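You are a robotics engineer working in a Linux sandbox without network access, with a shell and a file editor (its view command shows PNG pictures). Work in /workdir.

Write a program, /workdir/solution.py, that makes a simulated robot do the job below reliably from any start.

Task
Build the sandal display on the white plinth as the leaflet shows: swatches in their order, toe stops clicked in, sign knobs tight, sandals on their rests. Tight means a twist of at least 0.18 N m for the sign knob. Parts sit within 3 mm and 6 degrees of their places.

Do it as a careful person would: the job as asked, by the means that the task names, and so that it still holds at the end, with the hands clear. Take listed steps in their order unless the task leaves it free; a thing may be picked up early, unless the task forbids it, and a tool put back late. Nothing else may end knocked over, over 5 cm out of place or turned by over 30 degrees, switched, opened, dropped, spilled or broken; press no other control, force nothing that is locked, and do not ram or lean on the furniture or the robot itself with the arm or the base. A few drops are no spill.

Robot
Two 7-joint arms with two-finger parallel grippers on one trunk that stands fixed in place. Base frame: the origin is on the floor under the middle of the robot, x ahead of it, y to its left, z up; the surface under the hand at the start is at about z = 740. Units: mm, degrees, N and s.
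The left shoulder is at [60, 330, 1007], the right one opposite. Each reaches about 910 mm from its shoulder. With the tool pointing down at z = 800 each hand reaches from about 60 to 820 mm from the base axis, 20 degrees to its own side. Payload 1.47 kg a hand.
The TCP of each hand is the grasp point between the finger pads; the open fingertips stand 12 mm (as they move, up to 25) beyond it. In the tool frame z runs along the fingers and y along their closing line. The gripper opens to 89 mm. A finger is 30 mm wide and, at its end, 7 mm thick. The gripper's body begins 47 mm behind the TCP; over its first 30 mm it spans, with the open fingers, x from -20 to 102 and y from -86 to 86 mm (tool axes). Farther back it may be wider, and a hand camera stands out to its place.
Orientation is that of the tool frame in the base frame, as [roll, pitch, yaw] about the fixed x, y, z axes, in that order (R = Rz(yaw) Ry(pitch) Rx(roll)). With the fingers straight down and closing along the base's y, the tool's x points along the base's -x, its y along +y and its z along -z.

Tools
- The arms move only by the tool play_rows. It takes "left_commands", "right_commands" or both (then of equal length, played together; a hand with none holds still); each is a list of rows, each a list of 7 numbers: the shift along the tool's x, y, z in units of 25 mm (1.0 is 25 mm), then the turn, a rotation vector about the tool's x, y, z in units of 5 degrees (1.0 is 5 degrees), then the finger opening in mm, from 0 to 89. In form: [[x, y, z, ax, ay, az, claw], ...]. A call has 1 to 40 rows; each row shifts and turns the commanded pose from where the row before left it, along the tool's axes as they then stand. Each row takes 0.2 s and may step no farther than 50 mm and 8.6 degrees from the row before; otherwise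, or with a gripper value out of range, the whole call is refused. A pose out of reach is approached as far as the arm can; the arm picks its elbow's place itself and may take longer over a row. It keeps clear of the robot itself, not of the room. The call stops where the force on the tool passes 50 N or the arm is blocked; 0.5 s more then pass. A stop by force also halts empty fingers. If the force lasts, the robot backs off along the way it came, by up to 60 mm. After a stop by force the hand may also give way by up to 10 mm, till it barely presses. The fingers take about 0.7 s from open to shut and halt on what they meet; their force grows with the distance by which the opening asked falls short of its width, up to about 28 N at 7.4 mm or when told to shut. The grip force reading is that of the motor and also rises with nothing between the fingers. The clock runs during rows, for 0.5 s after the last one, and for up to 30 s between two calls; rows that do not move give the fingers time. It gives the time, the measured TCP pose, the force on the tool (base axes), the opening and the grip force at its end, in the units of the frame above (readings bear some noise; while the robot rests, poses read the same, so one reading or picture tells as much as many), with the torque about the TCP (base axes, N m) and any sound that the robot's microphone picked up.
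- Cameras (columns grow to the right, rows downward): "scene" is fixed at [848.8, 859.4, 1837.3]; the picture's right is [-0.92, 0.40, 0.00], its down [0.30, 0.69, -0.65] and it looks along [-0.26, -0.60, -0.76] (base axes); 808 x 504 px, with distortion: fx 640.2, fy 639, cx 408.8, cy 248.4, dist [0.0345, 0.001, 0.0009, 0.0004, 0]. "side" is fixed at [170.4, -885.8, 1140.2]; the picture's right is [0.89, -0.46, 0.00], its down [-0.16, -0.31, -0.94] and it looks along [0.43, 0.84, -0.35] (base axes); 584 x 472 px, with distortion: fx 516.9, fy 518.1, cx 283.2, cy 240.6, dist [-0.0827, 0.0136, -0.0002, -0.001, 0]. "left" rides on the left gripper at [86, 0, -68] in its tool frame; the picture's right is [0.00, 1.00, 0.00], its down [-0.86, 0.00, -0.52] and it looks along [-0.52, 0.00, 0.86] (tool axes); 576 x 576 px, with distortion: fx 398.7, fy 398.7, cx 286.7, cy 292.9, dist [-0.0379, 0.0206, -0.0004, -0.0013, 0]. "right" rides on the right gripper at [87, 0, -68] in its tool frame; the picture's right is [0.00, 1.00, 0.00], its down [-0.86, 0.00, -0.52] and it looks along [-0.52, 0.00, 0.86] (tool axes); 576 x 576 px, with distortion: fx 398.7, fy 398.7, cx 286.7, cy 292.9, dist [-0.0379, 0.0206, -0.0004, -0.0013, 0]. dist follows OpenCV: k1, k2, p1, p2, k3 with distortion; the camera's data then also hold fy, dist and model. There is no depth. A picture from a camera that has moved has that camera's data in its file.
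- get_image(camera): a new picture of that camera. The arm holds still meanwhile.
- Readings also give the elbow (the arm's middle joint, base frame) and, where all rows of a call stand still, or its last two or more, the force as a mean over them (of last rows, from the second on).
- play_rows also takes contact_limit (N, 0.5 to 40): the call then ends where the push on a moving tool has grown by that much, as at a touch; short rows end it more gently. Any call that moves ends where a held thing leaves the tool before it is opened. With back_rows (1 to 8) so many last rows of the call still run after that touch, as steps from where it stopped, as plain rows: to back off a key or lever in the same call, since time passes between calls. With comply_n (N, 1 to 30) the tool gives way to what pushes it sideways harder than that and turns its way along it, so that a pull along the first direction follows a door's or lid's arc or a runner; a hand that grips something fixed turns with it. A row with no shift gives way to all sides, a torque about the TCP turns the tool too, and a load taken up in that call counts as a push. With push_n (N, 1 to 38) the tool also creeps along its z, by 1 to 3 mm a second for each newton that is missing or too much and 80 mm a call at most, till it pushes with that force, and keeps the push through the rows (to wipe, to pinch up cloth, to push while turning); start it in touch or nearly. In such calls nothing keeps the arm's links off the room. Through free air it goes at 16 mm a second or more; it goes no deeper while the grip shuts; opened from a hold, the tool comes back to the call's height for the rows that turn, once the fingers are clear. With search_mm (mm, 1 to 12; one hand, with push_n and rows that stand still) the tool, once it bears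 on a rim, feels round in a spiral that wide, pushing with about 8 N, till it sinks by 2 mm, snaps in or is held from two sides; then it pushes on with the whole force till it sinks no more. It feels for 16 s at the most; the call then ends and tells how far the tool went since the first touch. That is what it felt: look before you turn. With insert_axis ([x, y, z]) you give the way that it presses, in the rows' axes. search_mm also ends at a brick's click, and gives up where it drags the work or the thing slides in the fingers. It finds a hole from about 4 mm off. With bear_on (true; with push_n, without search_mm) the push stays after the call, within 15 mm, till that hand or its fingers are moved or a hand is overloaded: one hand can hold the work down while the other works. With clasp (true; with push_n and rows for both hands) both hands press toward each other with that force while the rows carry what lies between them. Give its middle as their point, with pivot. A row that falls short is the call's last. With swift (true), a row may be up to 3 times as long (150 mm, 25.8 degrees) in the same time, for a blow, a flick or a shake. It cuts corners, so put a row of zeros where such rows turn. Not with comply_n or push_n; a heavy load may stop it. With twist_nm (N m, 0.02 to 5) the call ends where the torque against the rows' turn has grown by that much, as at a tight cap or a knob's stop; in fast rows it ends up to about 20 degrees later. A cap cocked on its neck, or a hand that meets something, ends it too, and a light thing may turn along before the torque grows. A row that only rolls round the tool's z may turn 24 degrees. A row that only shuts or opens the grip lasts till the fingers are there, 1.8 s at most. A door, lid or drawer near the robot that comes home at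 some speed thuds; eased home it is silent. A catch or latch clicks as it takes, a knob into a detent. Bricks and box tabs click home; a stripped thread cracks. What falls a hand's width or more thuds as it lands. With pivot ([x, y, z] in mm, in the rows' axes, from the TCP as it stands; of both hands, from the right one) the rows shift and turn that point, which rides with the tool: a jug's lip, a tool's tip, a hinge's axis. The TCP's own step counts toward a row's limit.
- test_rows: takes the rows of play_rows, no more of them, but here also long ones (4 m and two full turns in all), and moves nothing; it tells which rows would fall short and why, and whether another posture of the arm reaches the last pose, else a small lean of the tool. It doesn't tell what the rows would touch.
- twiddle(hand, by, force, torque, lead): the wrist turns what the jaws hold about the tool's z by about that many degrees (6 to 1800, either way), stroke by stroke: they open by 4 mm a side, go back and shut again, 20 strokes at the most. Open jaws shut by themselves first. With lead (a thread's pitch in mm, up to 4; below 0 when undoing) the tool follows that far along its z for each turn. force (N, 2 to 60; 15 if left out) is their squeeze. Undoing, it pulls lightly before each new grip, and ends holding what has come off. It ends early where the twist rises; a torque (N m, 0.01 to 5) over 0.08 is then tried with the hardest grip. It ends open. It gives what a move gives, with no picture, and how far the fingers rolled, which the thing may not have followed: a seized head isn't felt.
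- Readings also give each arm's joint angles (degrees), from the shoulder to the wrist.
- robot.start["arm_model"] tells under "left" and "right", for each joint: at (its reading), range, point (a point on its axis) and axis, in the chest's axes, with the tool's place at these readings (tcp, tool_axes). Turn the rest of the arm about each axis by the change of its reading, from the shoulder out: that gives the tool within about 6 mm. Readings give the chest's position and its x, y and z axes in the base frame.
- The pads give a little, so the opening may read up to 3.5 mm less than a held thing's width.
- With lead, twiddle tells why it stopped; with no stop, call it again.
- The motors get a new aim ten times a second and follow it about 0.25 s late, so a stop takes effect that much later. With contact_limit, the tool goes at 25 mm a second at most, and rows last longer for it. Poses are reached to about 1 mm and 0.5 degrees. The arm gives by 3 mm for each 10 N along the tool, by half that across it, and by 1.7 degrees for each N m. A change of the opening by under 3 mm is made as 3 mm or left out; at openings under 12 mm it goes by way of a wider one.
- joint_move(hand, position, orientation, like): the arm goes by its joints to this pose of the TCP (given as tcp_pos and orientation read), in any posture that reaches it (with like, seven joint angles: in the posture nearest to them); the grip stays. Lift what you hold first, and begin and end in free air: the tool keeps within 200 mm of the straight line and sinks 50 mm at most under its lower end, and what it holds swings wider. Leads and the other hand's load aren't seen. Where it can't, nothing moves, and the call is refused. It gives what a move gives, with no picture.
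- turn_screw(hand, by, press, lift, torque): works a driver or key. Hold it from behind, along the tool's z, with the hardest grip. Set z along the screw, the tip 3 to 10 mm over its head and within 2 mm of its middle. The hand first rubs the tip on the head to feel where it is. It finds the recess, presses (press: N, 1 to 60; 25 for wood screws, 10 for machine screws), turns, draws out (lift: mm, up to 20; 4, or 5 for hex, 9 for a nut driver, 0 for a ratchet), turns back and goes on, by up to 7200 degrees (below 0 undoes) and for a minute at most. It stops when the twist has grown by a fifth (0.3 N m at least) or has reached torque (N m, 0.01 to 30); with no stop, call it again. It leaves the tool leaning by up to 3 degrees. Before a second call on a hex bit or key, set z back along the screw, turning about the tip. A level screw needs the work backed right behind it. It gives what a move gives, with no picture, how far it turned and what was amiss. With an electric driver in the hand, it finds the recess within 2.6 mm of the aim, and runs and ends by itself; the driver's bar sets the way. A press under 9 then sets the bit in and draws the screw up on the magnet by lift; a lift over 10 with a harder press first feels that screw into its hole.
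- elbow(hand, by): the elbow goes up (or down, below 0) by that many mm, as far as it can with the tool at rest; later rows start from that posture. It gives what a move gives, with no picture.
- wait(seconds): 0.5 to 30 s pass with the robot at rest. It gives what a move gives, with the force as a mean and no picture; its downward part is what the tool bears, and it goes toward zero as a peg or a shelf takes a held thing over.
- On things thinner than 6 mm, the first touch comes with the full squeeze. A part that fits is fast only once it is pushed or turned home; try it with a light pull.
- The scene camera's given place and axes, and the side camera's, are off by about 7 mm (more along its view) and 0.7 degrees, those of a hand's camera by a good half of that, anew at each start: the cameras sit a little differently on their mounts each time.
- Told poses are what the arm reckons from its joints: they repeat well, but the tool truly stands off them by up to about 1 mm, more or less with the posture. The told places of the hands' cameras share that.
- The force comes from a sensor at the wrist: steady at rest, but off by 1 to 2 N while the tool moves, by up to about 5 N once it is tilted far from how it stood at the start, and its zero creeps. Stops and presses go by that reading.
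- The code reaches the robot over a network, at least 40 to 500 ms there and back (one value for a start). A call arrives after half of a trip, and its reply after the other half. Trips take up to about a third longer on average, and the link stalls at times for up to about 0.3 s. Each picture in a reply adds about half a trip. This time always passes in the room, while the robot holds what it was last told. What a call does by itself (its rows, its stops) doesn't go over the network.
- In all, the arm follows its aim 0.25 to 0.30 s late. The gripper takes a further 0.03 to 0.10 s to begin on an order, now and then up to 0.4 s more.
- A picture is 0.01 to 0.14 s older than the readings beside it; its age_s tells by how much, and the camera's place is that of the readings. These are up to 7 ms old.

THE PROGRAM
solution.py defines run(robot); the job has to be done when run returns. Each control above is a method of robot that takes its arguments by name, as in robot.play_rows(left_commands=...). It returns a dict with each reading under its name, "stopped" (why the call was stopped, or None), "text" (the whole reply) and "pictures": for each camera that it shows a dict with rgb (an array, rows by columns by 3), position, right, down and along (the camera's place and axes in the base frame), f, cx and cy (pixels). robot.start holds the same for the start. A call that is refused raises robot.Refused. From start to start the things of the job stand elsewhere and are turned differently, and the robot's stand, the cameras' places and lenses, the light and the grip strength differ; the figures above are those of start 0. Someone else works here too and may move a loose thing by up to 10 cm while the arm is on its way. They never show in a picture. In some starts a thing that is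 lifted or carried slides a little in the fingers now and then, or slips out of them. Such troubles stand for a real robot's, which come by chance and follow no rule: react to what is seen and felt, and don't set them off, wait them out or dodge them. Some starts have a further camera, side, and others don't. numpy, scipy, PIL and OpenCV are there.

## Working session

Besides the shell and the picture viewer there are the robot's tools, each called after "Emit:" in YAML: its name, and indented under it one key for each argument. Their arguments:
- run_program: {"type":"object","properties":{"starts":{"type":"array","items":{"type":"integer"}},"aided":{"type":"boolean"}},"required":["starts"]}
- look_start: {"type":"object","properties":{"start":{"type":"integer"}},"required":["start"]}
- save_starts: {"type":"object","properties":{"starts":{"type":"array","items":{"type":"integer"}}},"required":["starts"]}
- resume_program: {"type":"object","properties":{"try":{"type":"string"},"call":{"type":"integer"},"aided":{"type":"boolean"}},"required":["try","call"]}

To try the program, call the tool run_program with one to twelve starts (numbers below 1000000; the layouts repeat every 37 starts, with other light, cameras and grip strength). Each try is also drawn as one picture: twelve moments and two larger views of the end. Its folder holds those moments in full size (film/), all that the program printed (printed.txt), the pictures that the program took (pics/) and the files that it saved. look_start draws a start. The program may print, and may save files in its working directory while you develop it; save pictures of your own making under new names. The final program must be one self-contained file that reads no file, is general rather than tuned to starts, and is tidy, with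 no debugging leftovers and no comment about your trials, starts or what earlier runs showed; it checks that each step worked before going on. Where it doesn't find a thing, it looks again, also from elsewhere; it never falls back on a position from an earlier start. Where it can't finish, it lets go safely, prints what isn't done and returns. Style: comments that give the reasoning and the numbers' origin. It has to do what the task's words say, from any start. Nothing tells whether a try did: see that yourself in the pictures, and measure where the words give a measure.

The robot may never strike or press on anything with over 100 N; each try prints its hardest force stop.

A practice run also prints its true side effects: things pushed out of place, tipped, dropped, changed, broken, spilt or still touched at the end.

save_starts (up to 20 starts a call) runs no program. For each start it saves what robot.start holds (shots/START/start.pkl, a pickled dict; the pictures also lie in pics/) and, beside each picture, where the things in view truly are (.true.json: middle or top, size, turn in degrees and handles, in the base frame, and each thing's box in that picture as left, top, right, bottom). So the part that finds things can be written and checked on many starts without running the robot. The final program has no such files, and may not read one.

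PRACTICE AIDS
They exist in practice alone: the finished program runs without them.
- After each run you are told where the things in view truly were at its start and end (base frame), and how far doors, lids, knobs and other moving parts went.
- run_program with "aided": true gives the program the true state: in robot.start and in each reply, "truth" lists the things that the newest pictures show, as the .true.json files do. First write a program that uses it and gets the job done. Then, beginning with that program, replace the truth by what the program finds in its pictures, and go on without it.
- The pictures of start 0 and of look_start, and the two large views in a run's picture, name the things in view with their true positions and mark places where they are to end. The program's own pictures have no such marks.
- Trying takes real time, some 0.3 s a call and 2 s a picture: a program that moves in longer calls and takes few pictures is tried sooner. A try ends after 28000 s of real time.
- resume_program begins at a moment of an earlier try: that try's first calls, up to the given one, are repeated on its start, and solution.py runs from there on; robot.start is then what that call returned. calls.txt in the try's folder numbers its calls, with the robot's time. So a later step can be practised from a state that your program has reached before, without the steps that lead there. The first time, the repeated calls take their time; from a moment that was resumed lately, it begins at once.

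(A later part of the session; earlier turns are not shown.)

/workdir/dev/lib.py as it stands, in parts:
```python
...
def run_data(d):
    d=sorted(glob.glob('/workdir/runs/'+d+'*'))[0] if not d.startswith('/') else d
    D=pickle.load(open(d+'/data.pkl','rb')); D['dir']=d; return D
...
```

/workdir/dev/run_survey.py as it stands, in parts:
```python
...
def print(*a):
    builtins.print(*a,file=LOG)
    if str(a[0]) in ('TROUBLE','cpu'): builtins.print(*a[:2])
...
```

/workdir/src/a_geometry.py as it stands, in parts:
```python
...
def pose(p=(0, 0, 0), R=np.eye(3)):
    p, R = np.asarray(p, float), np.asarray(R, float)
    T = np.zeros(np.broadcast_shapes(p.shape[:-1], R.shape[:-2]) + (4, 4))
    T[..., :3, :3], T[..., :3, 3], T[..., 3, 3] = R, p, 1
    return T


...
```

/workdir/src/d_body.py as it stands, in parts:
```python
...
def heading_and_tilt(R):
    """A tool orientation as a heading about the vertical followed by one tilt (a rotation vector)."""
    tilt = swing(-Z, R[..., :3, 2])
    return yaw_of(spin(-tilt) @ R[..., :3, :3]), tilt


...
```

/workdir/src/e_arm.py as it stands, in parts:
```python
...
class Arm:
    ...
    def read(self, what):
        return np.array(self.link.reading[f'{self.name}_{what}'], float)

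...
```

Emit:
run_program:
  starts: [226,257,223,224,229,235,245,254,255]
  aided: true

```text
start 226: the program ran to its end; ended at 900 s after 575 calls; force stops 0; side effects: display stop long on the floor; picture: runs/030_start226/film.png
truly, at the start (base frame, mm): yellow leather swatch middle [653.0, -95.0, 761.0], turned 90.0 degrees; black leather swatch middle [720.0, -148.0, 753.0], turned -89.0 degrees; green leather swatch middle [698.0, -305.0, 756.0], turned 83.0 degrees; red leather swatch middle [627.0, -317.0, 761.0], turned 12.0 degrees; blue leather swatch middle [675.0, -358.0, 752.0], turned 13.0 degrees; ticket holder middle [352.0, -310.0, 762.0], turned -90.0 degrees; display ticket middle [351.0, 502.0, 773.0], turned -90.0 degrees; short post middle [515.0, 505.0, 787.0], turned 90.0 degrees; shoe rest middle [464.0, 420.0, 781.0], turned -180.0 degrees; sign pole middle [570.0, 505.0, 853.0], turned 90.0 degrees; chalk two-strap sandal middle [465.0, 316.0, 774.0], turned -180.0 degrees; long post middle [515.0, -315.0, 802.0], turned 90.0 degrees; shoe rest middle [464.0, -230.0, 781.0], turned -180.0 degrees; sign pole middle [570.0, -315.0, 853.0], turned 90.0 degrees; chalk two-strap sandal middle [431.0, -111.0, 774.0], turned -1.0 degrees; display sign middle [714.0, 406.0, 752.0], turned -89.0 degrees
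truly, at the end (base frame, mm): yellow leather swatch middle [369.0, 217.0, 769.0], turned 97.0 degrees; black leather swatch middle [414.0, 217.0, 769.0], turned -9.0 degrees; green leather swatch middle [461.0, 218.0, 769.0], turned 97.0 degrees; red leather swatch middle [506.0, 217.0, 769.0], turned -64.0 degrees; blue leather swatch middle [552.0, 217.0, 769.0], turned 8.0 degrees; ticket holder middle [362.0, -19.0, 770.0], turned -90.0 degrees; display ticket middle [360.0, -19.0, 793.0], turned -90.0 degrees; short post middle [492.0, 145.0, 802.0], turned 90.0 degrees; shoe rest middle [470.0, 145.0, 839.0], turned -180.0 degrees; sign pole middle [567.0, 505.0, 853.0], turned 90.0 degrees; chalk two-strap sandal middle [463.0, 315.0, 774.0], turned -180.0 degrees; long post middle [492.0, 45.0, 817.0], turned 90.0 degrees; shoe rest middle [470.0, 45.0, 869.0], turned -180.0 degrees; sign pole middle [570.0, -315.0, 853.0], turned 90.0 degrees; chalk two-strap sandal middle [430.0, -112.0, 774.0], turned -1.0 degrees; display sign middle [713.0, 406.0, 751.0], turned -88.0 degrees
FAILED at 13 right toe stop: Trouble('no grip brings the right toe stop to its place') cpu 145 t 899 calls 575

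start 257: the program ran to its end; ended at 258 s after 126 calls; force stops 0; side effects: none; picture: runs/030_start257/film.png
truly, at the start (base frame, mm): yellow leather swatch middle [725.0, -243.0, 761.0], turned 46.0 degrees; black leather swatch middle [741.0, -297.0, 761.0], turned 21.0 degrees; green leather swatch middle [799.0, -346.0, 752.0], turned -4.0 degrees; red leather swatch middle [707.0, -458.0, 761.0], turned 22.0 degrees; blue leather swatch middle [753.0, -357.0, 761.0], turned 90.0 degrees; ticket holder middle [556.0, -524.0, 752.0], turned 179.0 degrees; display ticket middle [453.0, 352.0, 773.0], turned -90.0 degrees; short post middle [615.0, 355.0, 787.0], turned 90.0 degrees; shoe rest middle [564.0, 270.0, 781.0], turned -180.0 degrees; sign pole middle [670.0, 355.0, 853.0], turned 90.0 degrees; chalk two-strap sandal middle [565.0, 166.0, 774.0], turned -180.0 degrees; long post middle [615.0, -465.0, 802.0], turned 90.0 degrees; shoe rest middle [564.0, -380.0, 781.0], turned -180.0 degrees; sign pole middle [670.0, -465.0, 853.0], turned 90.0 degrees; chalk two-strap sandal middle [565.0, -275.0, 774.0], turned -180.0 degrees; display sign middle [753.0, 250.0, 777.0], turned -90.0 degrees
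truly, at the end (base frame, mm): yellow leather swatch middle [725.0, -243.0, 761.0], turned 46.0 degrees; black leather swatch middle [741.0, -297.0, 761.0], turned 21.0 degrees; green leather swatch middle [799.0, -346.0, 752.0], turned -4.0 degrees; red leather swatch middle [707.0, -458.0, 761.0], turned 22.0 degrees; blue leather swatch middle [654.0, 68.0, 769.0], turned 95.0 degrees; ticket holder middle [556.0, -524.0, 752.0], turned 179.0 degrees; display ticket middle [453.0, 352.0, 773.0], turned -90.0 degrees; short post middle [615.0, 355.0, 787.0], turned 90.0 degrees; shoe rest middle [564.0, 270.0, 781.0], turned -180.0 degrees; sign pole middle [670.0, 355.0, 853.0], turned 90.0 degrees; chalk two-strap sandal middle [565.0, 166.0, 774.0], turned -180.0 degrees; long post middle [615.0, -465.0, 802.0], turned 90.0 degrees; shoe rest middle [564.0, -380.0, 781.0], turned -180.0 degrees; sign pole middle [670.0, -465.0, 853.0], turned 90.0 degrees; chalk two-strap sandal middle [565.0, -275.0, 774.0], turned -180.0 degrees; display sign middle [753.0, 250.0, 777.0], turned -90.0 degrees
FAILED at 2 swatch 2 of 5: Trouble('no grip brings the red swatch to its place') cpu 133 t 257 calls 126

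start 223: the program ran to its end; ended at 2155 s after 1232 calls; force stops 0; side effects: none; picture: runs/030_start223/film.png
truly, at the start (base frame, mm): yellow leather swatch middle [670.0, -467.0, 761.0], turned -91.0 degrees; black leather swatch middle [664.0, -375.0, 761.0], turned 170.0 degrees; green leather swatch middle [721.0, -278.0, 761.0], turned 158.0 degrees; red leather swatch middle [761.0, -491.0, 753.0], turned 90.0 degrees; blue leather swatch middle [749.0, -437.0, 752.0], turned 102.0 degrees; ticket holder middle [361.0, -421.0, 753.0], turned 87.0 degrees; display ticket middle [403.0, 352.0, 773.0], turned -90.0 degrees; short post middle [565.0, 355.0, 787.0], turned 90.0 degrees; shoe rest middle [514.0, 270.0, 781.0], turned -180.0 degrees; sign pole middle [620.0, 355.0, 853.0], turned 90.0 degrees; chalk two-strap sandal middle [515.0, 166.0, 774.0], turned -180.0 degrees; long post middle [565.0, -465.0, 802.0], turned 90.0 degrees; shoe rest middle [514.0, -380.0, 781.0], turned -180.0 degrees; sign pole middle [620.0, -465.0, 853.0], turned 90.0 degrees; chalk two-strap sandal middle [515.0, -275.0, 774.0], turned -180.0 degrees; display sign middle [703.0, 250.0, 777.0], turned -90.0 degrees
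truly, at the end (base frame, mm): yellow leather swatch middle [419.0, 68.0, 769.0], turned -81.0 degrees; black leather swatch middle [465.0, 68.0, 769.0], turned 175.0 degrees; green leather swatch middle [512.0, 68.0, 769.0], turned 163.0 degrees; red leather swatch middle [558.0, 68.0, 769.0], turned 102.0 degrees; blue leather swatch middle [604.0, 68.0, 769.0], turned 101.0 degrees; ticket holder middle [413.0, -168.0, 770.0], turned 90.0 degrees; display ticket middle [413.0, -168.0, 793.0], turned -90.0 degrees; short post middle [544.0, -5.0, 802.0], turned 90.0 degrees; shoe rest middle [522.0, -5.0, 839.0], turned -180.0 degrees; sign pole middle [684.0, 63.0, 867.0], turned 88.0 degrees; chalk two-strap sandal middle [538.0, -6.0, 872.0], turned 179.0 degrees; long post middle [543.0, -105.0, 817.0], turned 90.0 degrees; shoe rest middle [521.0, -105.0, 869.0], turned -180.0 degrees; sign pole middle [684.0, -172.0, 867.0], turned 179.0 degrees; chalk two-strap sandal middle [538.0, -105.0, 902.0], turned -179.0 degrees; display sign middle [684.0, -55.0, 928.0], turned -89.0 degrees
DONE cpu 160 t 2154 calls 1232

start 224: the program ran to its end; ended at 1621 s after 888 calls; force stops 0; side effects: none; picture: runs/030_start224/film.png
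truly, at the start (base frame, mm): yellow leather swatch middle [621.0, -265.0, 761.0], turned -15.0 degrees; black leather swatch middle [603.0, -313.0, 761.0], turned 90.0 degrees; green leather swatch middle [567.0, -151.0, 761.0], turned 121.0 degrees; red leather swatch middle [534.0, -410.0, 752.0], turned 28.0 degrees; blue leather swatch middle [410.0, -418.0, 753.0], turned 2.0 degrees; ticket holder middle [302.0, -360.0, 762.0], turned -90.0 degrees; display ticket middle [303.0, 452.0, 773.0], turned -90.0 degrees; short post middle [465.0, 455.0, 787.0], turned 90.0 degrees; shoe rest middle [414.0, 370.0, 781.0], turned -180.0 degrees; sign pole middle [520.0, 455.0, 853.0], turned 90.0 degrees; chalk two-strap sandal middle [415.0, 265.0, 774.0], turned -180.0 degrees; long post middle [465.0, -365.0, 802.0], turned 90.0 degrees; shoe rest middle [414.0, -280.0, 781.0], turned -180.0 degrees; sign pole middle [520.0, -365.0, 853.0], turned 90.0 degrees; chalk two-strap sandal middle [415.0, -175.0, 774.0], turned -180.0 degrees; display sign middle [603.0, 350.0, 777.0], turned -90.0 degrees
truly, at the end (base frame, mm): yellow leather swatch middle [320.0, 168.0, 769.0], turned -8.0 degrees; black leather swatch middle [366.0, 168.0, 769.0], turned 88.0 degrees; green leather swatch middle [412.0, 168.0, 769.0], turned 127.0 degrees; red leather swatch middle [458.0, 168.0, 769.0], turned 32.0 degrees; blue leather swatch middle [504.0, 168.0, 769.0], turned 85.0 degrees; ticket holder middle [314.0, -70.0, 770.0], turned -90.0 degrees; display ticket middle [315.0, -70.0, 793.0], turned -90.0 degrees; short post middle [444.0, 95.0, 802.0], turned 90.0 degrees; shoe rest middle [422.0, 95.0, 839.0], turned 180.0 degrees; sign pole middle [584.0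, 163.0, 867.0], turned 87.0 degrees; chalk two-strap sandal middle [437.0, 94.0, 872.0], turned 179.0 degrees; long post middle [444.0, -5.0, 817.0], turned 90.0 degrees; shoe rest middle [421.0, -5.0, 869.0], turned -180.0 degrees; sign pole middle [584.0, -73.0, 867.0], turned 88.0 degrees; chalk two-strap sandal middle [436.0, -4.0, 902.0], turned -179.0 degrees; display sign middle [585.0, 45.0, 928.0], turned -90.0 degrees
DONE cpu 112 t 1621 calls 888

start 229: the program ran to its end; ended at 809 s after 619 calls; force stops 0; side effects: none; picture: runs/030_start229/film.png
truly, at the start (base frame, mm): yellow leather swatch middle [666.0, -197.0, 761.0], turned -168.0 degrees; black leather swatch middle [707.0, -247.0, 753.0], turned 93.0 degrees; green leather swatch middle [604.0, -380.0, 761.0], turned 91.0 degrees; red leather swatch middle [717.0, -373.0, 753.0], turned 96.0 degrees; blue leather swatch middle [609.0, -140.0, 761.0], turned -171.0 degrees; ticket holder middle [401.0, -430.0, 752.0], turned 2.0 degrees; display ticket middle [353.0, 452.0, 773.0], turned -90.0 degrees; short post middle [515.0, 455.0, 787.0], turned 90.0 degrees; shoe rest middle [464.0, 370.0, 781.0], turned -180.0 degrees; sign pole middle [570.0, 455.0, 853.0], turned 90.0 degrees; chalk two-strap sandal middle [465.0, 266.0, 774.0], turned -180.0 degrees; long post middle [515.0, -365.0, 802.0], turned 90.0 degrees; shoe rest middle [464.0, -280.0, 781.0], turned -180.0 degrees; sign pole middle [570.0, -365.0, 853.0], turned 90.0 degrees; chalk two-strap sandal middle [465.0, -175.0, 774.0], turned -180.0 degrees; display sign middle [653.0, 350.0, 777.0], turned -90.0 degrees
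truly, at the end (base frame, mm): yellow leather swatch middle [370.0, 168.0, 769.0], turned -167.0 degrees; black leather swatch middle [416.0, 169.0, 769.0], turned 172.0 degrees; green leather swatch middle [462.0, 168.0, 769.0], turned 72.0 degrees; red leather swatch middle [508.0, 168.0, 769.0], turned 9.0 degrees; blue leather swatch middle [554.0, 168.0, 769.0], turned -171.0 degrees; ticket holder middle [363.0, -68.0, 770.0], turned 90.0 degrees; display ticket middle [364.0, -68.0, 793.0], turned -90.0 degrees; short post middle [494.0, 95.0, 802.0], turned 90.0 degrees; shoe rest middle [472.0, 95.0, 839.0], turned 180.0 degrees; sign pole middle [570.0, 455.0, 853.0], turned 90.0 degrees; chalk two-strap sandal middle [465.0, 266.0, 774.0], turned -180.0 degrees; long post middle [493.0, -5.0, 817.0], turned 90.0 degrees; shoe rest middle [471.0, -5.0, 869.0], turned -180.0 degrees; sign pole middle [570.0, -365.0, 853.0], turned 90.0 degrees; chalk two-strap sandal middle [465.0, -175.0, 774.0], turned -180.0 degrees; display sign middle [653.0, 350.0, 777.0], turned -90.0 degrees
FAILED at 12 left toe stop: Trouble('the hands find no room to press the left toe stop in') cpu 137 t 809 calls 619

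start 235: the program ran to its end; ended at 601 s after 398 calls; force stops 0; side effects: none; picture: runs/030_start235/film.png
truly, at the start (base frame, mm): yellow leather swatch middle [706.0, -378.0, 753.0], turned 178.0 degrees; black leather swatch middle [761.0, -240.0, 761.0], turned -174.0 degrees; green leather swatch middle [797.0, -184.0, 756.0], turned 173.0 degrees; red leather swatch middle [819.0, -347.0, 753.0], turned -92.0 degrees; blue leather swatch middle [718.0, -95.0, 761.0], turned 114.0 degrees; ticket holder middle [443.0, -296.0, 762.0], turned 29.0 degrees; display ticket middle [453.0, 502.0, 773.0], turned -90.0 degrees; short post middle [615.0, 505.0, 787.0], turned 90.0 degrees; shoe rest middle [564.0, 420.0, 781.0], turned -180.0 degrees; sign pole middle [670.0, 505.0, 853.0], turned 90.0 degrees; chalk two-strap sandal middle [565.0, 315.0, 774.0], turned -180.0 degrees; long post middle [615.0, -315.0, 802.0], turned 90.0 degrees; shoe rest middle [564.0, -230.0, 781.0], turned -180.0 degrees; sign pole middle [670.0, -315.0, 853.0], turned 90.0 degrees; chalk two-strap sandal middle [565.0, -125.0, 774.0], turned -180.0 degrees; display sign middle [753.0, 400.0, 777.0], turned -90.0 degrees
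truly, at the end (base frame, mm): yellow leather swatch middle [706.0, -378.0, 753.0], turned 178.0 degrees; black leather swatch middle [761.0, -240.0, 761.0], turned -174.0 degrees; green leather swatch middle [798.0, -184.0, 756.0], turned 173.0 degrees; red leather swatch middle [607.0, 218.0, 769.0], turned -129.0 degrees; blue leather swatch middle [654.0, 217.0, 769.0], turned 114.0 degrees; ticket holder middle [443.0, -296.0, 762.0], turned 29.0 degrees; display ticket middle [453.0, 502.0, 773.0], turned -90.0 degrees; short post middle [615.0, 505.0, 787.0], turned 90.0 degrees; shoe rest middle [564.0, 420.0, 781.0], turned 180.0 degrees; sign pole middle [670.0, 505.0, 853.0], turned 90.0 degrees; chalk two-strap sandal middle [565.0, 315.0, 774.0], turned 180.0 degrees; long post middle [615.0, -315.0, 802.0], turned 90.0 degrees; shoe rest middle [564.0, -230.0, 781.0], turned 180.0 degrees; sign pole middle [670.0, -315.0, 853.0], turned 90.0 degrees; chalk two-strap sandal middle [565.0, -125.0, 774.0], turned 180.0 degrees; display sign middle [753.0, 400.0, 777.0], turned -90.0 degrees
FAILED at 2 swatch 2 of 5: Trouble('the red swatch does not stay in its place') cpu 113 t 601 calls 398

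start 245: the program ran to its end; ended at 2620 s after 1858 calls; force stops 0; side effects: none; picture: runs/030_start245/film.png
truly, at the start (base frame, mm): yellow leather swatch middle [712.0, -298.0, 761.0], turned -90.0 degrees; black leather swatch middle [718.0, -515.0, 761.0], turned 171.0 degrees; green leather swatch middle [822.0, -383.0, 753.0], turned -89.0 degrees; red leather swatch middle [768.0, -283.0, 761.0], turned 15.0 degrees; blue leather swatch middle [781.0, -445.0, 761.0], turned -25.0 degrees; ticket holder middle [496.0, -495.0, 762.0], turned 30.0 degrees; display ticket middle [453.0, 302.0, 773.0], turned -90.0 degrees; short post middle [615.0, 305.0, 787.0], turned 90.0 degrees; shoe rest middle [564.0, 220.0, 781.0], turned -180.0 degrees; sign pole middle [670.0, 305.0, 853.0], turned 90.0 degrees; chalk two-strap sandal middle [565.0, 116.0, 774.0], turned -180.0 degrees; long post middle [615.0, -515.0, 802.0], turned 90.0 degrees; shoe rest middle [564.0, -430.0, 781.0], turned -180.0 degrees; sign pole middle [670.0, -515.0, 853.0], turned 90.0 degrees; chalk two-strap sandal middle [565.0, -325.0, 774.0], turned -180.0 degrees; display sign middle [753.0, 200.0, 777.0], turned -90.0 degrees
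truly, at the end (base frame, mm): yellow leather swatch middle [470.0, 20.0, 769.0], turned -90.0 degrees; black leather swatch middle [515.0, 19.0, 769.0], turned -179.0 degrees; green leather swatch middle [561.0, 19.0, 769.0], turned -98.0 degrees; red leather swatch middle [607.0, 19.0, 769.0], turned 17.0 degrees; blue leather swatch middle [653.0, 19.0, 769.0], turned -14.0 degrees; ticket holder middle [462.0, -218.0, 770.0], turned 90.0 degrees; display ticket middle [464.0, -218.0, 793.0], turned -90.0 degrees; short post middle [594.0, -53.0, 802.0], turned 90.0 degrees; shoe rest middle [572.0, -54.0, 839.0], turned 180.0 degrees; sign pole middle [734.0, 14.0, 867.0], turned 87.0 degrees; chalk two-strap sandal middle [589.0, -55.0, 872.0], turned 180.0 degrees; long post middle [593.0, -153.0, 817.0], turned 90.0 degrees; shoe rest middle [570.0, -153.0, 869.0], turned 180.0 degrees; sign pole middle [733.0, -222.0, 867.0], turned 87.0 degrees; chalk two-strap sandal middle [586.0, -154.0, 902.0], turned -179.0 degrees; display sign middle [734.0, -103.0, 928.0], turned -90.0 degrees
DONE cpu 134 t 2620 calls 1858

start 254: the program ran to its end; ended at 391 s after 382 calls; force stops 0; side effects: none; picture: runs/030_start254/film.png
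truly, at the start (base frame, mm): yellow leather swatch middle [753.0, -145.0, 761.0], turned 90.0 degrees; black leather swatch middle [707.0, -375.0, 761.0], turned -174.0 degrees; green leather swatch middle [728.0, -320.0, 761.0], turned 35.0 degrees; red leather swatch middle [798.0, -203.0, 756.0], turned -68.0 degrees; blue leather swatch middle [805.0, -302.0, 753.0], turned 91.0 degrees; ticket holder middle [814.0, -397.0, 752.0], turned -112.0 degrees; display ticket middle [453.0, 452.0, 773.0], turned -90.0 degrees; short post middle [615.0, 455.0, 787.0], turned 90.0 degrees; shoe rest middle [564.0, 370.0, 781.0], turned -180.0 degrees; sign pole middle [670.0, 455.0, 853.0], turned 90.0 degrees; chalk two-strap sandal middle [565.0, 266.0, 774.0], turned -180.0 degrees; long post middle [615.0, -365.0, 802.0], turned 90.0 degrees; shoe rest middle [564.0, -280.0, 781.0], turned -180.0 degrees; sign pole middle [670.0, -365.0, 853.0], turned 90.0 degrees; chalk two-strap sandal middle [565.0, -175.0, 774.0], turned -180.0 degrees; display sign middle [753.0, 350.0, 777.0], turned -90.0 degrees
truly, at the end (base frame, mm): yellow leather swatch middle [753.0, -145.0, 761.0], turned 90.0 degrees; black leather swatch middle [707.0, -375.0, 761.0], turned -174.0 degrees; green leather swatch middle [728.0, -320.0, 761.0], turned 35.0 degrees; red leather swatch middle [607.0, 168.0, 769.0], turned -3.0 degrees; blue leather swatch middle [653.0, 169.0, 769.0], turned 42.0 degrees; ticket holder middle [814.0, -397.0, 752.0], turned -112.0 degrees; display ticket middle [453.0, 452.0, 773.0], turned -90.0 degrees; short post middle [615.0, 455.0, 787.0], turned 90.0 degrees; shoe rest middle [564.0, 370.0, 781.0], turned -180.0 degrees; sign pole middle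 [670.0, 455.0, 853.0], turned 90.0 degrees; chalk two-strap sandal middle [565.0, 266.0, 774.0], turned -180.0 degrees; long post middle [615.0, -365.0, 802.0], turned 90.0 degrees; shoe rest middle [564.0, -280.0, 781.0], turned -180.0 degrees; sign pole middle [670.0, -365.0, 853.0], turned 90.0 degrees; chalk two-strap sandal middle [565.0, -175.0, 774.0], turned -180.0 degrees; display sign middle [753.0, 350.0, 777.0], turned -90.0 degrees
FAILED at 3 swatch 3 of 5: Trouble('the right arm finds no place to look from') cpu 88 t 390 calls 382

start 255: the program ran to its end; ended at 1698 s after 1083 calls; force stops 0; side effects: none; picture: runs/030_start255/film.png
truly, at the start (base frame, mm): yellow leather swatch middle [726.0, -507.0, 756.0], turned 83.0 degrees; black leather swatch middle [736.0, -456.0, 761.0], turned -11.0 degrees; green leather swatch middle [815.0, -307.0, 753.0], turned 95.0 degrees; red leather swatch middle [787.0, -509.0, 752.0], turned -35.0 degrees; blue leather swatch middle [584.0, -508.0, 756.0], turned -76.0 degrees; ticket holder middle [431.0, -494.0, 762.0], turned -122.0 degrees; display ticket middle [453.0, 352.0, 773.0], turned -90.0 degrees; short post middle [615.0, 355.0, 787.0], turned 90.0 degrees; shoe rest middle [564.0, 270.0, 781.0], turned -180.0 degrees; sign pole middle [670.0, 355.0, 853.0], turned 90.0 degrees; chalk two-strap sandal middle [565.0, 165.0, 774.0], turned 180.0 degrees; long post middle [615.0, -465.0, 802.0], turned 90.0 degrees; shoe rest middle [564.0, -380.0, 781.0], turned -180.0 degrees; sign pole middle [670.0, -465.0, 853.0], turned 90.0 degrees; chalk two-strap sandal middle [548.0, -269.0, 774.0], turned -174.0 degrees; display sign middle [753.0, 250.0, 777.0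], turned -90.0 degrees
truly, at the end (base frame, mm): yellow leather swatch middle [470.0, 69.0, 769.0], turned 119.0 degrees; black leather swatch middle [516.0, 68.0, 769.0], turned -6.0 degrees; green leather swatch middle [563.0, 68.0, 769.0], turned 111.0 degrees; red leather swatch middle [608.0, 68.0, 769.0], turned 0.0 degrees; blue leather swatch middle [654.0, 68.0, 769.0], turned -6.0 degrees; ticket holder middle [463.0, -169.0, 770.0], turned -90.0 degrees; display ticket middle [465.0, -169.0, 793.0], turned -90.0 degrees; short post middle [594.0, -5.0, 802.0], turned 90.0 degrees; shoe rest middle [572.0, -4.0, 839.0], turned -180.0 degrees; sign pole middle [734.0, 63.0, 867.0], turned 87.0 degrees; chalk two-strap sandal middle [588.0, -3.0, 872.0], turned 180.0 degrees; long post middle [594.0, -105.0, 817.0], turned 90.0 degrees; shoe rest middle [571.0, -105.0, 869.0], turned -180.0 degrees; sign pole middle [734.0, -173.0, 867.0], turned 87.0 degrees; chalk two-strap sandal middle [587.0, -105.0, 902.0], turned -179.0 degrees; display sign middle [734.0, -55.0, 928.0], turned -90.0 degrees
DONE cpu 114 t 1698 calls 1083
```

```bash
cd /workdir; for s in 229 254; do echo "=== $s"; tail -n 75 runs/030_start$s/log.txt | cut -c1-230 | grep -v "^  File\|^    [a-z~^]" | uniq -f2 | tail -n 42; done
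```

```text
=== 229
 535  746 confirm right shoe rest 0.84 1259.65 [-2.3 -0.3 -0.5] [-0.   0.5  0. ]
 535  746 miss right shoe rest 2.2 -0.4 0.5 {err [0.4 0.  0.2] tilt 4/5 yaw -0/-180}
 535  746 ===== 12 left toe stop
 535  746 miss left toe stop 375.8 -47.1 4.6 
 536  746 plan left toe stop left 0.5 grip 12.7 [ 0.   0.  32.4] 0 open 28.7 headings -30 -26 way True
 539  752 confirm left toe stop 0.76 146.32 [-0.6 -0.5  0. ] [-0.1  0.   0. ]
 543  758 gripped left toe stop 12.8 12.7 
 547  762 in hand left toe stop  0.39 -1.9 0.53 93 [ 1.2 -0.  -1.8] 1.9  
 547  762 confirm left shoe rest 0.8 727.4 [-0.2  0.5 -0. ] [-1.  -0.4 -0.2]
 552  766   toe 0.8 [-0.2 -0.   0.2]
 553  768   touch -0.0 of 4.5 [ 0.1  0.3 -0. ] [ 0.2 -0.3  0. ]
 554  768   toe 0.79 [-0.   0.1  0. ]
 554  768   seated -0.0 [ 0.1  0.3 -0. ] [ 0.2 -0.3  0. ]
 557  771 confirm left toe stop 0.72 143.29 [ 0.7 -0.2 -0.1] [ 0.6 -0.2  0.2]
 557  771 miss left toe stop 0.7 -0.1 0.7 
 560  774     test_rows: right : row 9, 10, 11 (row 9: joint 6, 7 at its end (1 is at the shoulder); short by 5.0 mm and 1.0 degrees; another posture of t
 563  775     test_rows: right : row 8, 9, 10, 11 (row 8: joint 6, 7 at its end (1 is at the shoulder); short by 75.0 mm and 23.0 degrees; another posture
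 563  775   click poses the right arm finds no free way
 568  778     test_rows: right : row 9, 10 (row 9: joint 6, 7 at its end (1 is at the shoulder); short by 60.0 mm and 19.0 degrees; another posture of the
 571  780     test_rows: right : row 8, 9, 10, 11 (row 8: joint 6, 7 at its end (1 is at the shoulder); short by 56.0 mm and 17.0 degrees; another posture
 571  780   click poses the right arm finds no free way
 576  782     test_rows: right : row 9, 10, 11 (row 9: joint 6, 7 at its end (1 is at the shoulder); short by 44.0 mm and 15.0 degrees; another posture of
 579  784     test_rows: right : row 1, 2, 3, 4, 9, 10, 11, 12 (row 1: joint 6 at its end (1 is at the shoulder); short by 47.0 mm and 12.0 degrees; anoth
 579  784   click poses the right arm finds no free way
 584  787     test_rows: right : row 9, 10, 11 (row 9: joint 6, 7 at its end (1 is at the shoulder); short by 43.0 mm and 15.0 degrees; another posture of
 587  789     test_rows: right : row 8, 9, 10, 11, 12 (row 8: joint 6, 7 at its end (1 is at the shoulder); short by 56.0 mm and 18.0 degrees; another pos
 587  789   click poses the right arm finds no free way
 592  792     test_rows: right : row 9, 10 (row 9: joint 6, 7 at its end (1 is at the shoulder); short by 60.0 mm and 19.0 degrees; another posture of the
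 595  793     test_rows: right : row 8, 9, 10, 11 (row 8: joint 6, 7 at its end (1 is at the shoulder); short by 52.0 mm and 16.0 degrees; another posture
 595  793   click poses the right arm finds no free way
 600  797     test_rows: right : row 9, 10, 11 (row 9: joint 6, 7 at its end (1 is at the shoulder); short by 42.0 mm and 14.0 degrees; another posture of
 603  798     test_rows: right : row 9, 10, 11, 12, 13 (row 9: joint 6, 7 at its end (1 is at the shoulder); short by 57.0 mm and 20.0 degrees; another po
 603  798   click poses the right arm finds no free way
 608  802     test_rows: right : row 9, 10, 11 (row 9: joint 6, 7 at its end (1 is at the shoulder); short by 43.0 mm and 15.0 degrees; another posture of
 611  804     test_rows: right : row 8, 9, 10, 11, 12 (row 8: joint 6, 7 at its end (1 is at the shoulder); short by 54.0 mm and 17.0 degrees; another pos
 611  804   click poses the right arm finds no free way
 616  808     test_rows: right : row 9, 10 (row 9: joint 6, 7 at its end (1 is at the shoulder); short by 60.0 mm and 19.0 degrees; another posture of the
 619  809     test_rows: right : row 8, 9, 10, 11 (row 8: joint 6, 7 at its end (1 is at the shoulder); short by 52.0 mm and 16.0 degrees; another posture
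 619  809   click poses the right arm finds no free way
 619  809 Traceback (most recent call last):
<run_path>.Trouble: the hands find no room to press the left toe stop in

=== 254
 337  375     test_rows: right : row 6, 7 (row 6: the arm is stretched; short by 38.0 mm and 13.0 degrees; another posture of the arm reaches the last pos
 341  381     test_rows: right : row 3, 4, 5 (row 3: the arm is stretched; short by 16.0 mm and 9.0 degrees; another posture of the arm reaches the last p
 342  381     test_rows: right : row 2, 3, 4 (row 2: joint 6 at its end (1 is at the shoulder); short by 11.0 mm and 9.0 degrees; another posture of the a
 343  381     test_rows: right : row 2, 3, 4 (row 2: the arm is stretched; short by 11.0 mm and 11.0 degrees; another posture of the arm reaches the last 
 344  381     test_rows: right : row 3, 4, 5, 6, 7 (row 3: the arm is stretched; short by 6.0 mm and 6.0 degrees; another posture of the arm reaches the l
 345  381     test_rows: right : row 3, 4, 5, 6 (row 3: the arm is stretched; short by 6.0 mm and 6.0 degrees; another posture of the arm reaches the last
 346  381     test_rows: right : row 4, 5, 6, 7, 8, 9, 10 (row 4: joint 7 at its end (1 is at the shoulder); short by 1.0 mm and 9.0 degrees; another post
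 347  381     test_rows: right : row 4, 5, 6, 7 (row 4: joint 7 at its end (1 is at the shoulder); short by 10.0 mm and 16.0 degrees; another posture of t
 350  384     test_rows: right : row 3, 4, 5, 6 (row 3: joint 6, 7 at its end (1 is at the shoulder); short by 5.0 mm and 2.0 degrees; another posture of 
 351  384     test_rows: right : row 2, 3, 4 (row 2: joint 5, 6 at its end (1 is at the shoulder); short by 59.0 mm and 17.0 degrees; another posture of t
 352  384     test_rows: right : row 1, 2, 3 (row 1: joint 5, 6 at its end (1 is at the shoulder); short by 95.0 mm and 0.0 degrees; another posture of th
 353  384     test_rows: right : row 1, 2, 3, 4 (row 1: joint 6 at its end (1 is at the shoulder); short by 18.0 mm and 6.0 degrees; another posture of th
 354  384     test_rows: right : row 3, 4, 5 (row 3: joint 6 at its end (1 is at the shoulder); short by 29.0 mm and 12.0 degrees; another posture of the 
 355  384     test_rows: right : row 4 (row 4: joint 7 at its end (1 is at the shoulder); short by 10.0 mm and 4.0 degrees; another posture of the arm rea
 356  384     test_rows: right : row 4, 5, 6, 7, 8, 9 (row 4: joint 6, 7 at its end (1 is at the shoulder); short by 7.0 mm and 9.0 degrees; another postu
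 357  384     test_rows: right : row 2, 3, 4, 5 (row 2: joint 5, 6 at its end (1 is at the shoulder); short by 29.0 mm and 14.0 degrees; another posture o
 357  384 TROUBLE the right arm finds no place to look from
 358  384     test_rows: right : row 4, 5 (row 4: joint 6, 7 at its end (1 is at the shoulder); short by 39.0 mm and 12.0 degrees; another posture of the 
 359  384     test_rows: right : row 2, 3, 4, 5 (row 2: joint 5, 6 at its end (1 is at the shoulder); short by 29.0 mm and 14.0 degrees; another posture o
 360  384     test_rows: right : row 1, 2, 3 (row 1: joint 6 at its end (1 is at the shoulder); short by 91.0 mm and 14.0 degrees; another posture of the 
 361  384     test_rows: right : row 3, 4, 5, 6 (row 3: joint 6, 7 at its end (1 is at the shoulder); short by 44.0 mm and 19.0 degrees; another posture o
 362  384     test_rows: right : row 3, 4, 5 (row 3: joint 6 at its end (1 is at the shoulder); short by 29.0 mm and 12.0 degrees; another posture of the 
 366  387     test_rows: right : row 3, 4, 5 (row 3: the arm is stretched; short by 17.0 mm and 9.0 degrees; another posture of the arm reaches the last p
 367  387     test_rows: right : row 2, 3, 4 (row 2: the arm is stretched; short by 12.0 mm and 10.0 degrees; another posture of the arm reaches the last 
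 368  387     test_rows: right : row 4, 5 (row 4: joint 6 at its end (1 is at the shoulder); short by 67.0 mm and 8.0 degrees; another posture of the arm 
 369  387     test_rows: right : row 3, 4, 5, 6, 7 (row 3: the arm is stretched; short by 6.0 mm and 7.0 degrees; another posture of the arm reaches the l
 370  387     test_rows: right : row 3, 4, 5, 6 (row 3: the arm is stretched; short by 6.0 mm and 7.0 degrees; another posture of the arm reaches the last
 371  387     test_rows: right : row 4, 5, 6, 7, 8, 9, 10 (row 4: joint 7 at its end (1 is at the shoulder); short by 2.0 mm and 9.0 degrees; another post
 372  387     test_rows: right : row 6, 7, 8, 9 (row 6: joint 6, 7 at its end (1 is at the shoulder); short by 40.0 mm and 9.0 degrees; another posture of
 375  390     test_rows: right : row 3, 4, 5, 6, 7, 8, 9 (row 3: joint 6, 7 at its end (1 is at the shoulder); short by 24.0 mm and 19.0 degrees; another 
 376  390     test_rows: right : row 2, 3, 4 (row 2: joint 5, 6 at its end (1 is at the shoulder); short by 59.0 mm and 17.0 degrees; another posture of t
 377  390     test_rows: right : row 1, 2, 3 (row 1: joint 5, 6 at its end (1 is at the shoulder); short by 95.0 mm and 0.0 degrees; another posture of th
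 378  390     test_rows: right : row 1, 2, 3, 4 (row 1: joint 6 at its end (1 is at the shoulder); short by 18.0 mm and 6.0 degrees; another posture of th
 379  390     test_rows: right : row 3, 4, 5 (row 3: joint 5, 6 at its end (1 is at the shoulder); short by 24.0 mm and 10.0 degrees; another posture of t
 380  390     test_rows: right : row 4 (row 4: joint 7 at its end (1 is at the shoulder); short by 12.0 mm and 4.0 degrees; another posture of the arm rea
 381  390     test_rows: right : row 4, 5, 6, 7, 8, 9 (row 4: joint 6, 7 at its end (1 is at the shoulder); short by 7.0 mm and 9.0 degrees; another postu
 382  390     test_rows: right : row 2, 3, 4, 5 (row 2: joint 5, 6 at its end (1 is at the shoulder); short by 30.0 mm and 14.0 degrees; another posture o
 382  390 TROUBLE the right arm finds no place to look from
 382  390 Traceback (most recent call last):
       ~~~~~~~~~~~~^^^^^^
<run_path>.Trouble: the right arm finds no place to look from
```

```bash
cd /workdir && cat > /tmp/j.py <<'E'
exec(open('/workdir/dev/lib.py').read())
D=run_data(sys.argv[1]); h=sys.argv[2]; a,b=int(sys.argv[3]),int(sys.argv[4])
if len(sys.argv)>5: print(D['start']['arm_model'][h]['range'], D['start']['arm_model'][h]['at'])
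last=None
for call,name,args,r in D['moves']:
    if a<=call<=b and (h+'_commands' in args or args.get('hand')==h):
        R=Rotation.from_euler('xyz',r[h+'_orientation'],degrees=True).as_matrix(); hd,tl=heading_and_tilt(pose(R=R))
        j=np.round(r[h+'_joint angles']).astype(int).tolist()
        if last is None or np.abs(np.array(j)-last).max()>6: print(call,name[:5],len(args.get(h+'_commands',[])),np.round(r[h+'_tcp_pos']).astype(int).tolist(),'hd',round(hd),'tilt',tl[:2].round().astype(int).tolist(),j,np.round(r[h+'_elbow']).astype(int).tolist()); last=np.array(j)
E
python /tmp/j.py 030_start229 right 480 600 1; python /tmp/j.py 030_start254 right 120 382 | head -50
```

```text
[[-175.0, 175.0], [-116.0, 118.0], [-175.0, 175.0], [-3.0, 181.0], [-175.0, 175.0], [-95.0, 178.0], [-175.0, 175.0]] [100.43, -25.33, -67.76, 119.17, -24.58, 72.54, -137.46]
562 play_ 4 [359, -641, 1068] hd -136 tilt [0, 0] [-83, 34, 67, 73, 149, -92, -66] [129, -506, 1237]
565 play_ 4 [311, -590, 1097] hd -136 tilt [0, 0] [-104, 18, 77, 88, 162, -88, -71] [84, -443, 1282]
570 play_ 4 [359, -639, 1067] hd -136 tilt [0, 0] [-84, 34, 67, 73, 149, -92, -66] [128, -505, 1238]
573 play_ 4 [311, -591, 1098] hd -136 tilt [0, 0] [-104, 19, 76, 87, 162, -88, -71] [85, -446, 1280]
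578 play_ 4 [358, -640, 1067] hd -136 tilt [0, 0] [-84, 34, 67, 73, 149, -92, -66] [128, -505, 1238]
581 play_ 4 [311, -591, 1098] hd -136 tilt [0, 0] [-104, 19, 76, 87, 162, -88, -72] [85, -445, 1280]
586 play_ 4 [359, -640, 1067] hd -136 tilt [0, 0] [-84, 34, 67, 73, 149, -92, -66] [128, -504, 1238]
589 play_ 4 [311, -590, 1098] hd -136 tilt [0, 0] [-104, 19, 77, 87, 162, -88, -72] [84, -444, 1281]
594 play_ 4 [359, -640, 1067] hd -136 tilt [0, 0] [-84, 34, 67, 73, 149, -92, -66] [128, -505, 1238]
597 play_ 4 [311, -590, 1098] hd -136 tilt [0, 0] [-104, 19, 76, 87, 162, -88, -72] [85, -444, 1281]
153 play_ 16 [755, -184, 1096] hd -23 tilt [-16, -37] [12, 25, 8, 77, -37, 53, 58] [225, -286, 1251]
154 play_ 8 [755, -184, 814] hd -23 tilt [-16, -37] [19, 43, -6, 92, -58, 24, 89] [286, -257, 1186]
157 play_ 11 [768, -204, 820] hd -82 tilt [0, -25] [4, 44, 8, 87, -21, 26, 107] [301, -307, 1180]
158 play_ 10 [781, -221, 826] hd -133 tilt [15, -14] [-3, 51, 14, 71, 4, 43, 134] [320, -333, 1151]
162 play_ 12 [782, -212, 824] hd -63 tilt [7, -16] [-6, 52, 22, 73, -18, 42, 80] [321, -338, 1150]
163 play_ 10 [784, -204, 822] hd 0 tilt [0, -19] [-6, 53, 26, 73, -34, 43, 29] [323, -337, 1146]
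165 play_ 9 [798, -204, 779] hd 0 tilt [0, -18] [-4, 60, 24, 66, -34, 42, 28] [339, -329, 1110]
171 play_ 17 [531, -54, 830] hd 60 tilt [39, -23] [-33, 36, 48, 136, -47, -14, -8] [252, -406, 1222]
172 elbow 0 [530, -54, 830] hd 60 tilt [39, -23] [-19, 32, 30, 128, -78, -20, 26] [254, -367, 1230]
173 play_ 3 [531, -54, 810] hd 60 tilt [39, -23] [-13, 34, 25, 130, -68, -24, 16] [263, -355, 1224]
181 play_ 4 [513, -83, 830] hd 60 tilt [39, -23] [-20, 29, 28, 133, -78, -25, 24] [239, -371, 1241]
184 play_ 16 [314, -591, 1098] hd -15 tilt [0, 0] [-20, 9, -31, 86, -175, -86, 144] [137, -386, 1289]
214 play_ 13 [668, -360, 982] hd 34 tilt [22, -33] [-14, 34, -6, 74, -136, -53, 107] [262, -386, 1219]
225 play_ 7 [490, -351, 1066] hd 34 tilt [0, 0] [9, 23, -18, 72, -173, -86, 138] [220, -321, 1258]
240 play_ 7 [668, -361, 982] hd 33 tilt [22, -33] [-13, 34, -8, 75, -135, -53, 106] [261, -383, 1220]
250 play_ 7 [490, -353, 1068] hd 34 tilt [0, 0] [11, 24, -22, 71, -172, -87, 137] [222, -319, 1256]
261 play_ 11 [566, 32, 1041] hd 24 tilt [12, -27] [59, 47, -56, 49, -140, -68, 175] [219, -152, 1185]
268 play_ 4 [501, 3, 1024] hd 24 tilt [18, -41] [108, 23, -83, 104, -148, -30, 169] [73, -199, 1274]
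277 play_ 14 [668, -360, 983] hd 34 tilt [22, -33] [13, 43, -52, 78, -105, -68, 93] [286, -321, 1200]
287 play_ 7 [491, -351, 1068] hd 34 tilt [0, 0] [36, 37, -72, 73, -145, -93, 116] [242, -259, 1232]
302 play_ 7 [668, -361, 982] hd 34 tilt [22, -33] [12, 43, -51, 78, -105, -68, 93] [287, -322, 1200]
312 play_ 7 [490, -351, 1066] hd 34 tilt [0, 0] [36, 36, -72, 74, -146, -93, 116] [240, -259, 1234]
323 play_ 11 [565, 33, 1042] hd 24 tilt [12, -27] [63, 53, -74, 50, -122, -73, 169] [216, -137, 1172]
330 play_ 4 [501, 3, 1024] hd 24 tilt [19, -41] [109, 29, -91, 106, -132, -34, 155] [64, -180, 1264]
339 play_ 14 [668, -361, 983] hd 34 tilt [22, -33] [14, 43, -54, 78, -104, -69, 92] [287, -318, 1199]
349 play_ 7 [490, -352, 1067] hd 34 tilt [0, 0] [37, 38, -74, 74, -144, -94, 115] [242, -256, 1231]
364 play_ 7 [668, -361, 982] hd 34 tilt [22, -33] [13, 43, -52, 78, -104, -68, 92] [287, -320, 1199]
374 play_ 7 [491, -352, 1067] hd 34 tilt [0, 0] [37, 37, -74, 74, -145, -93, 116] [241, -257, 1231]
```

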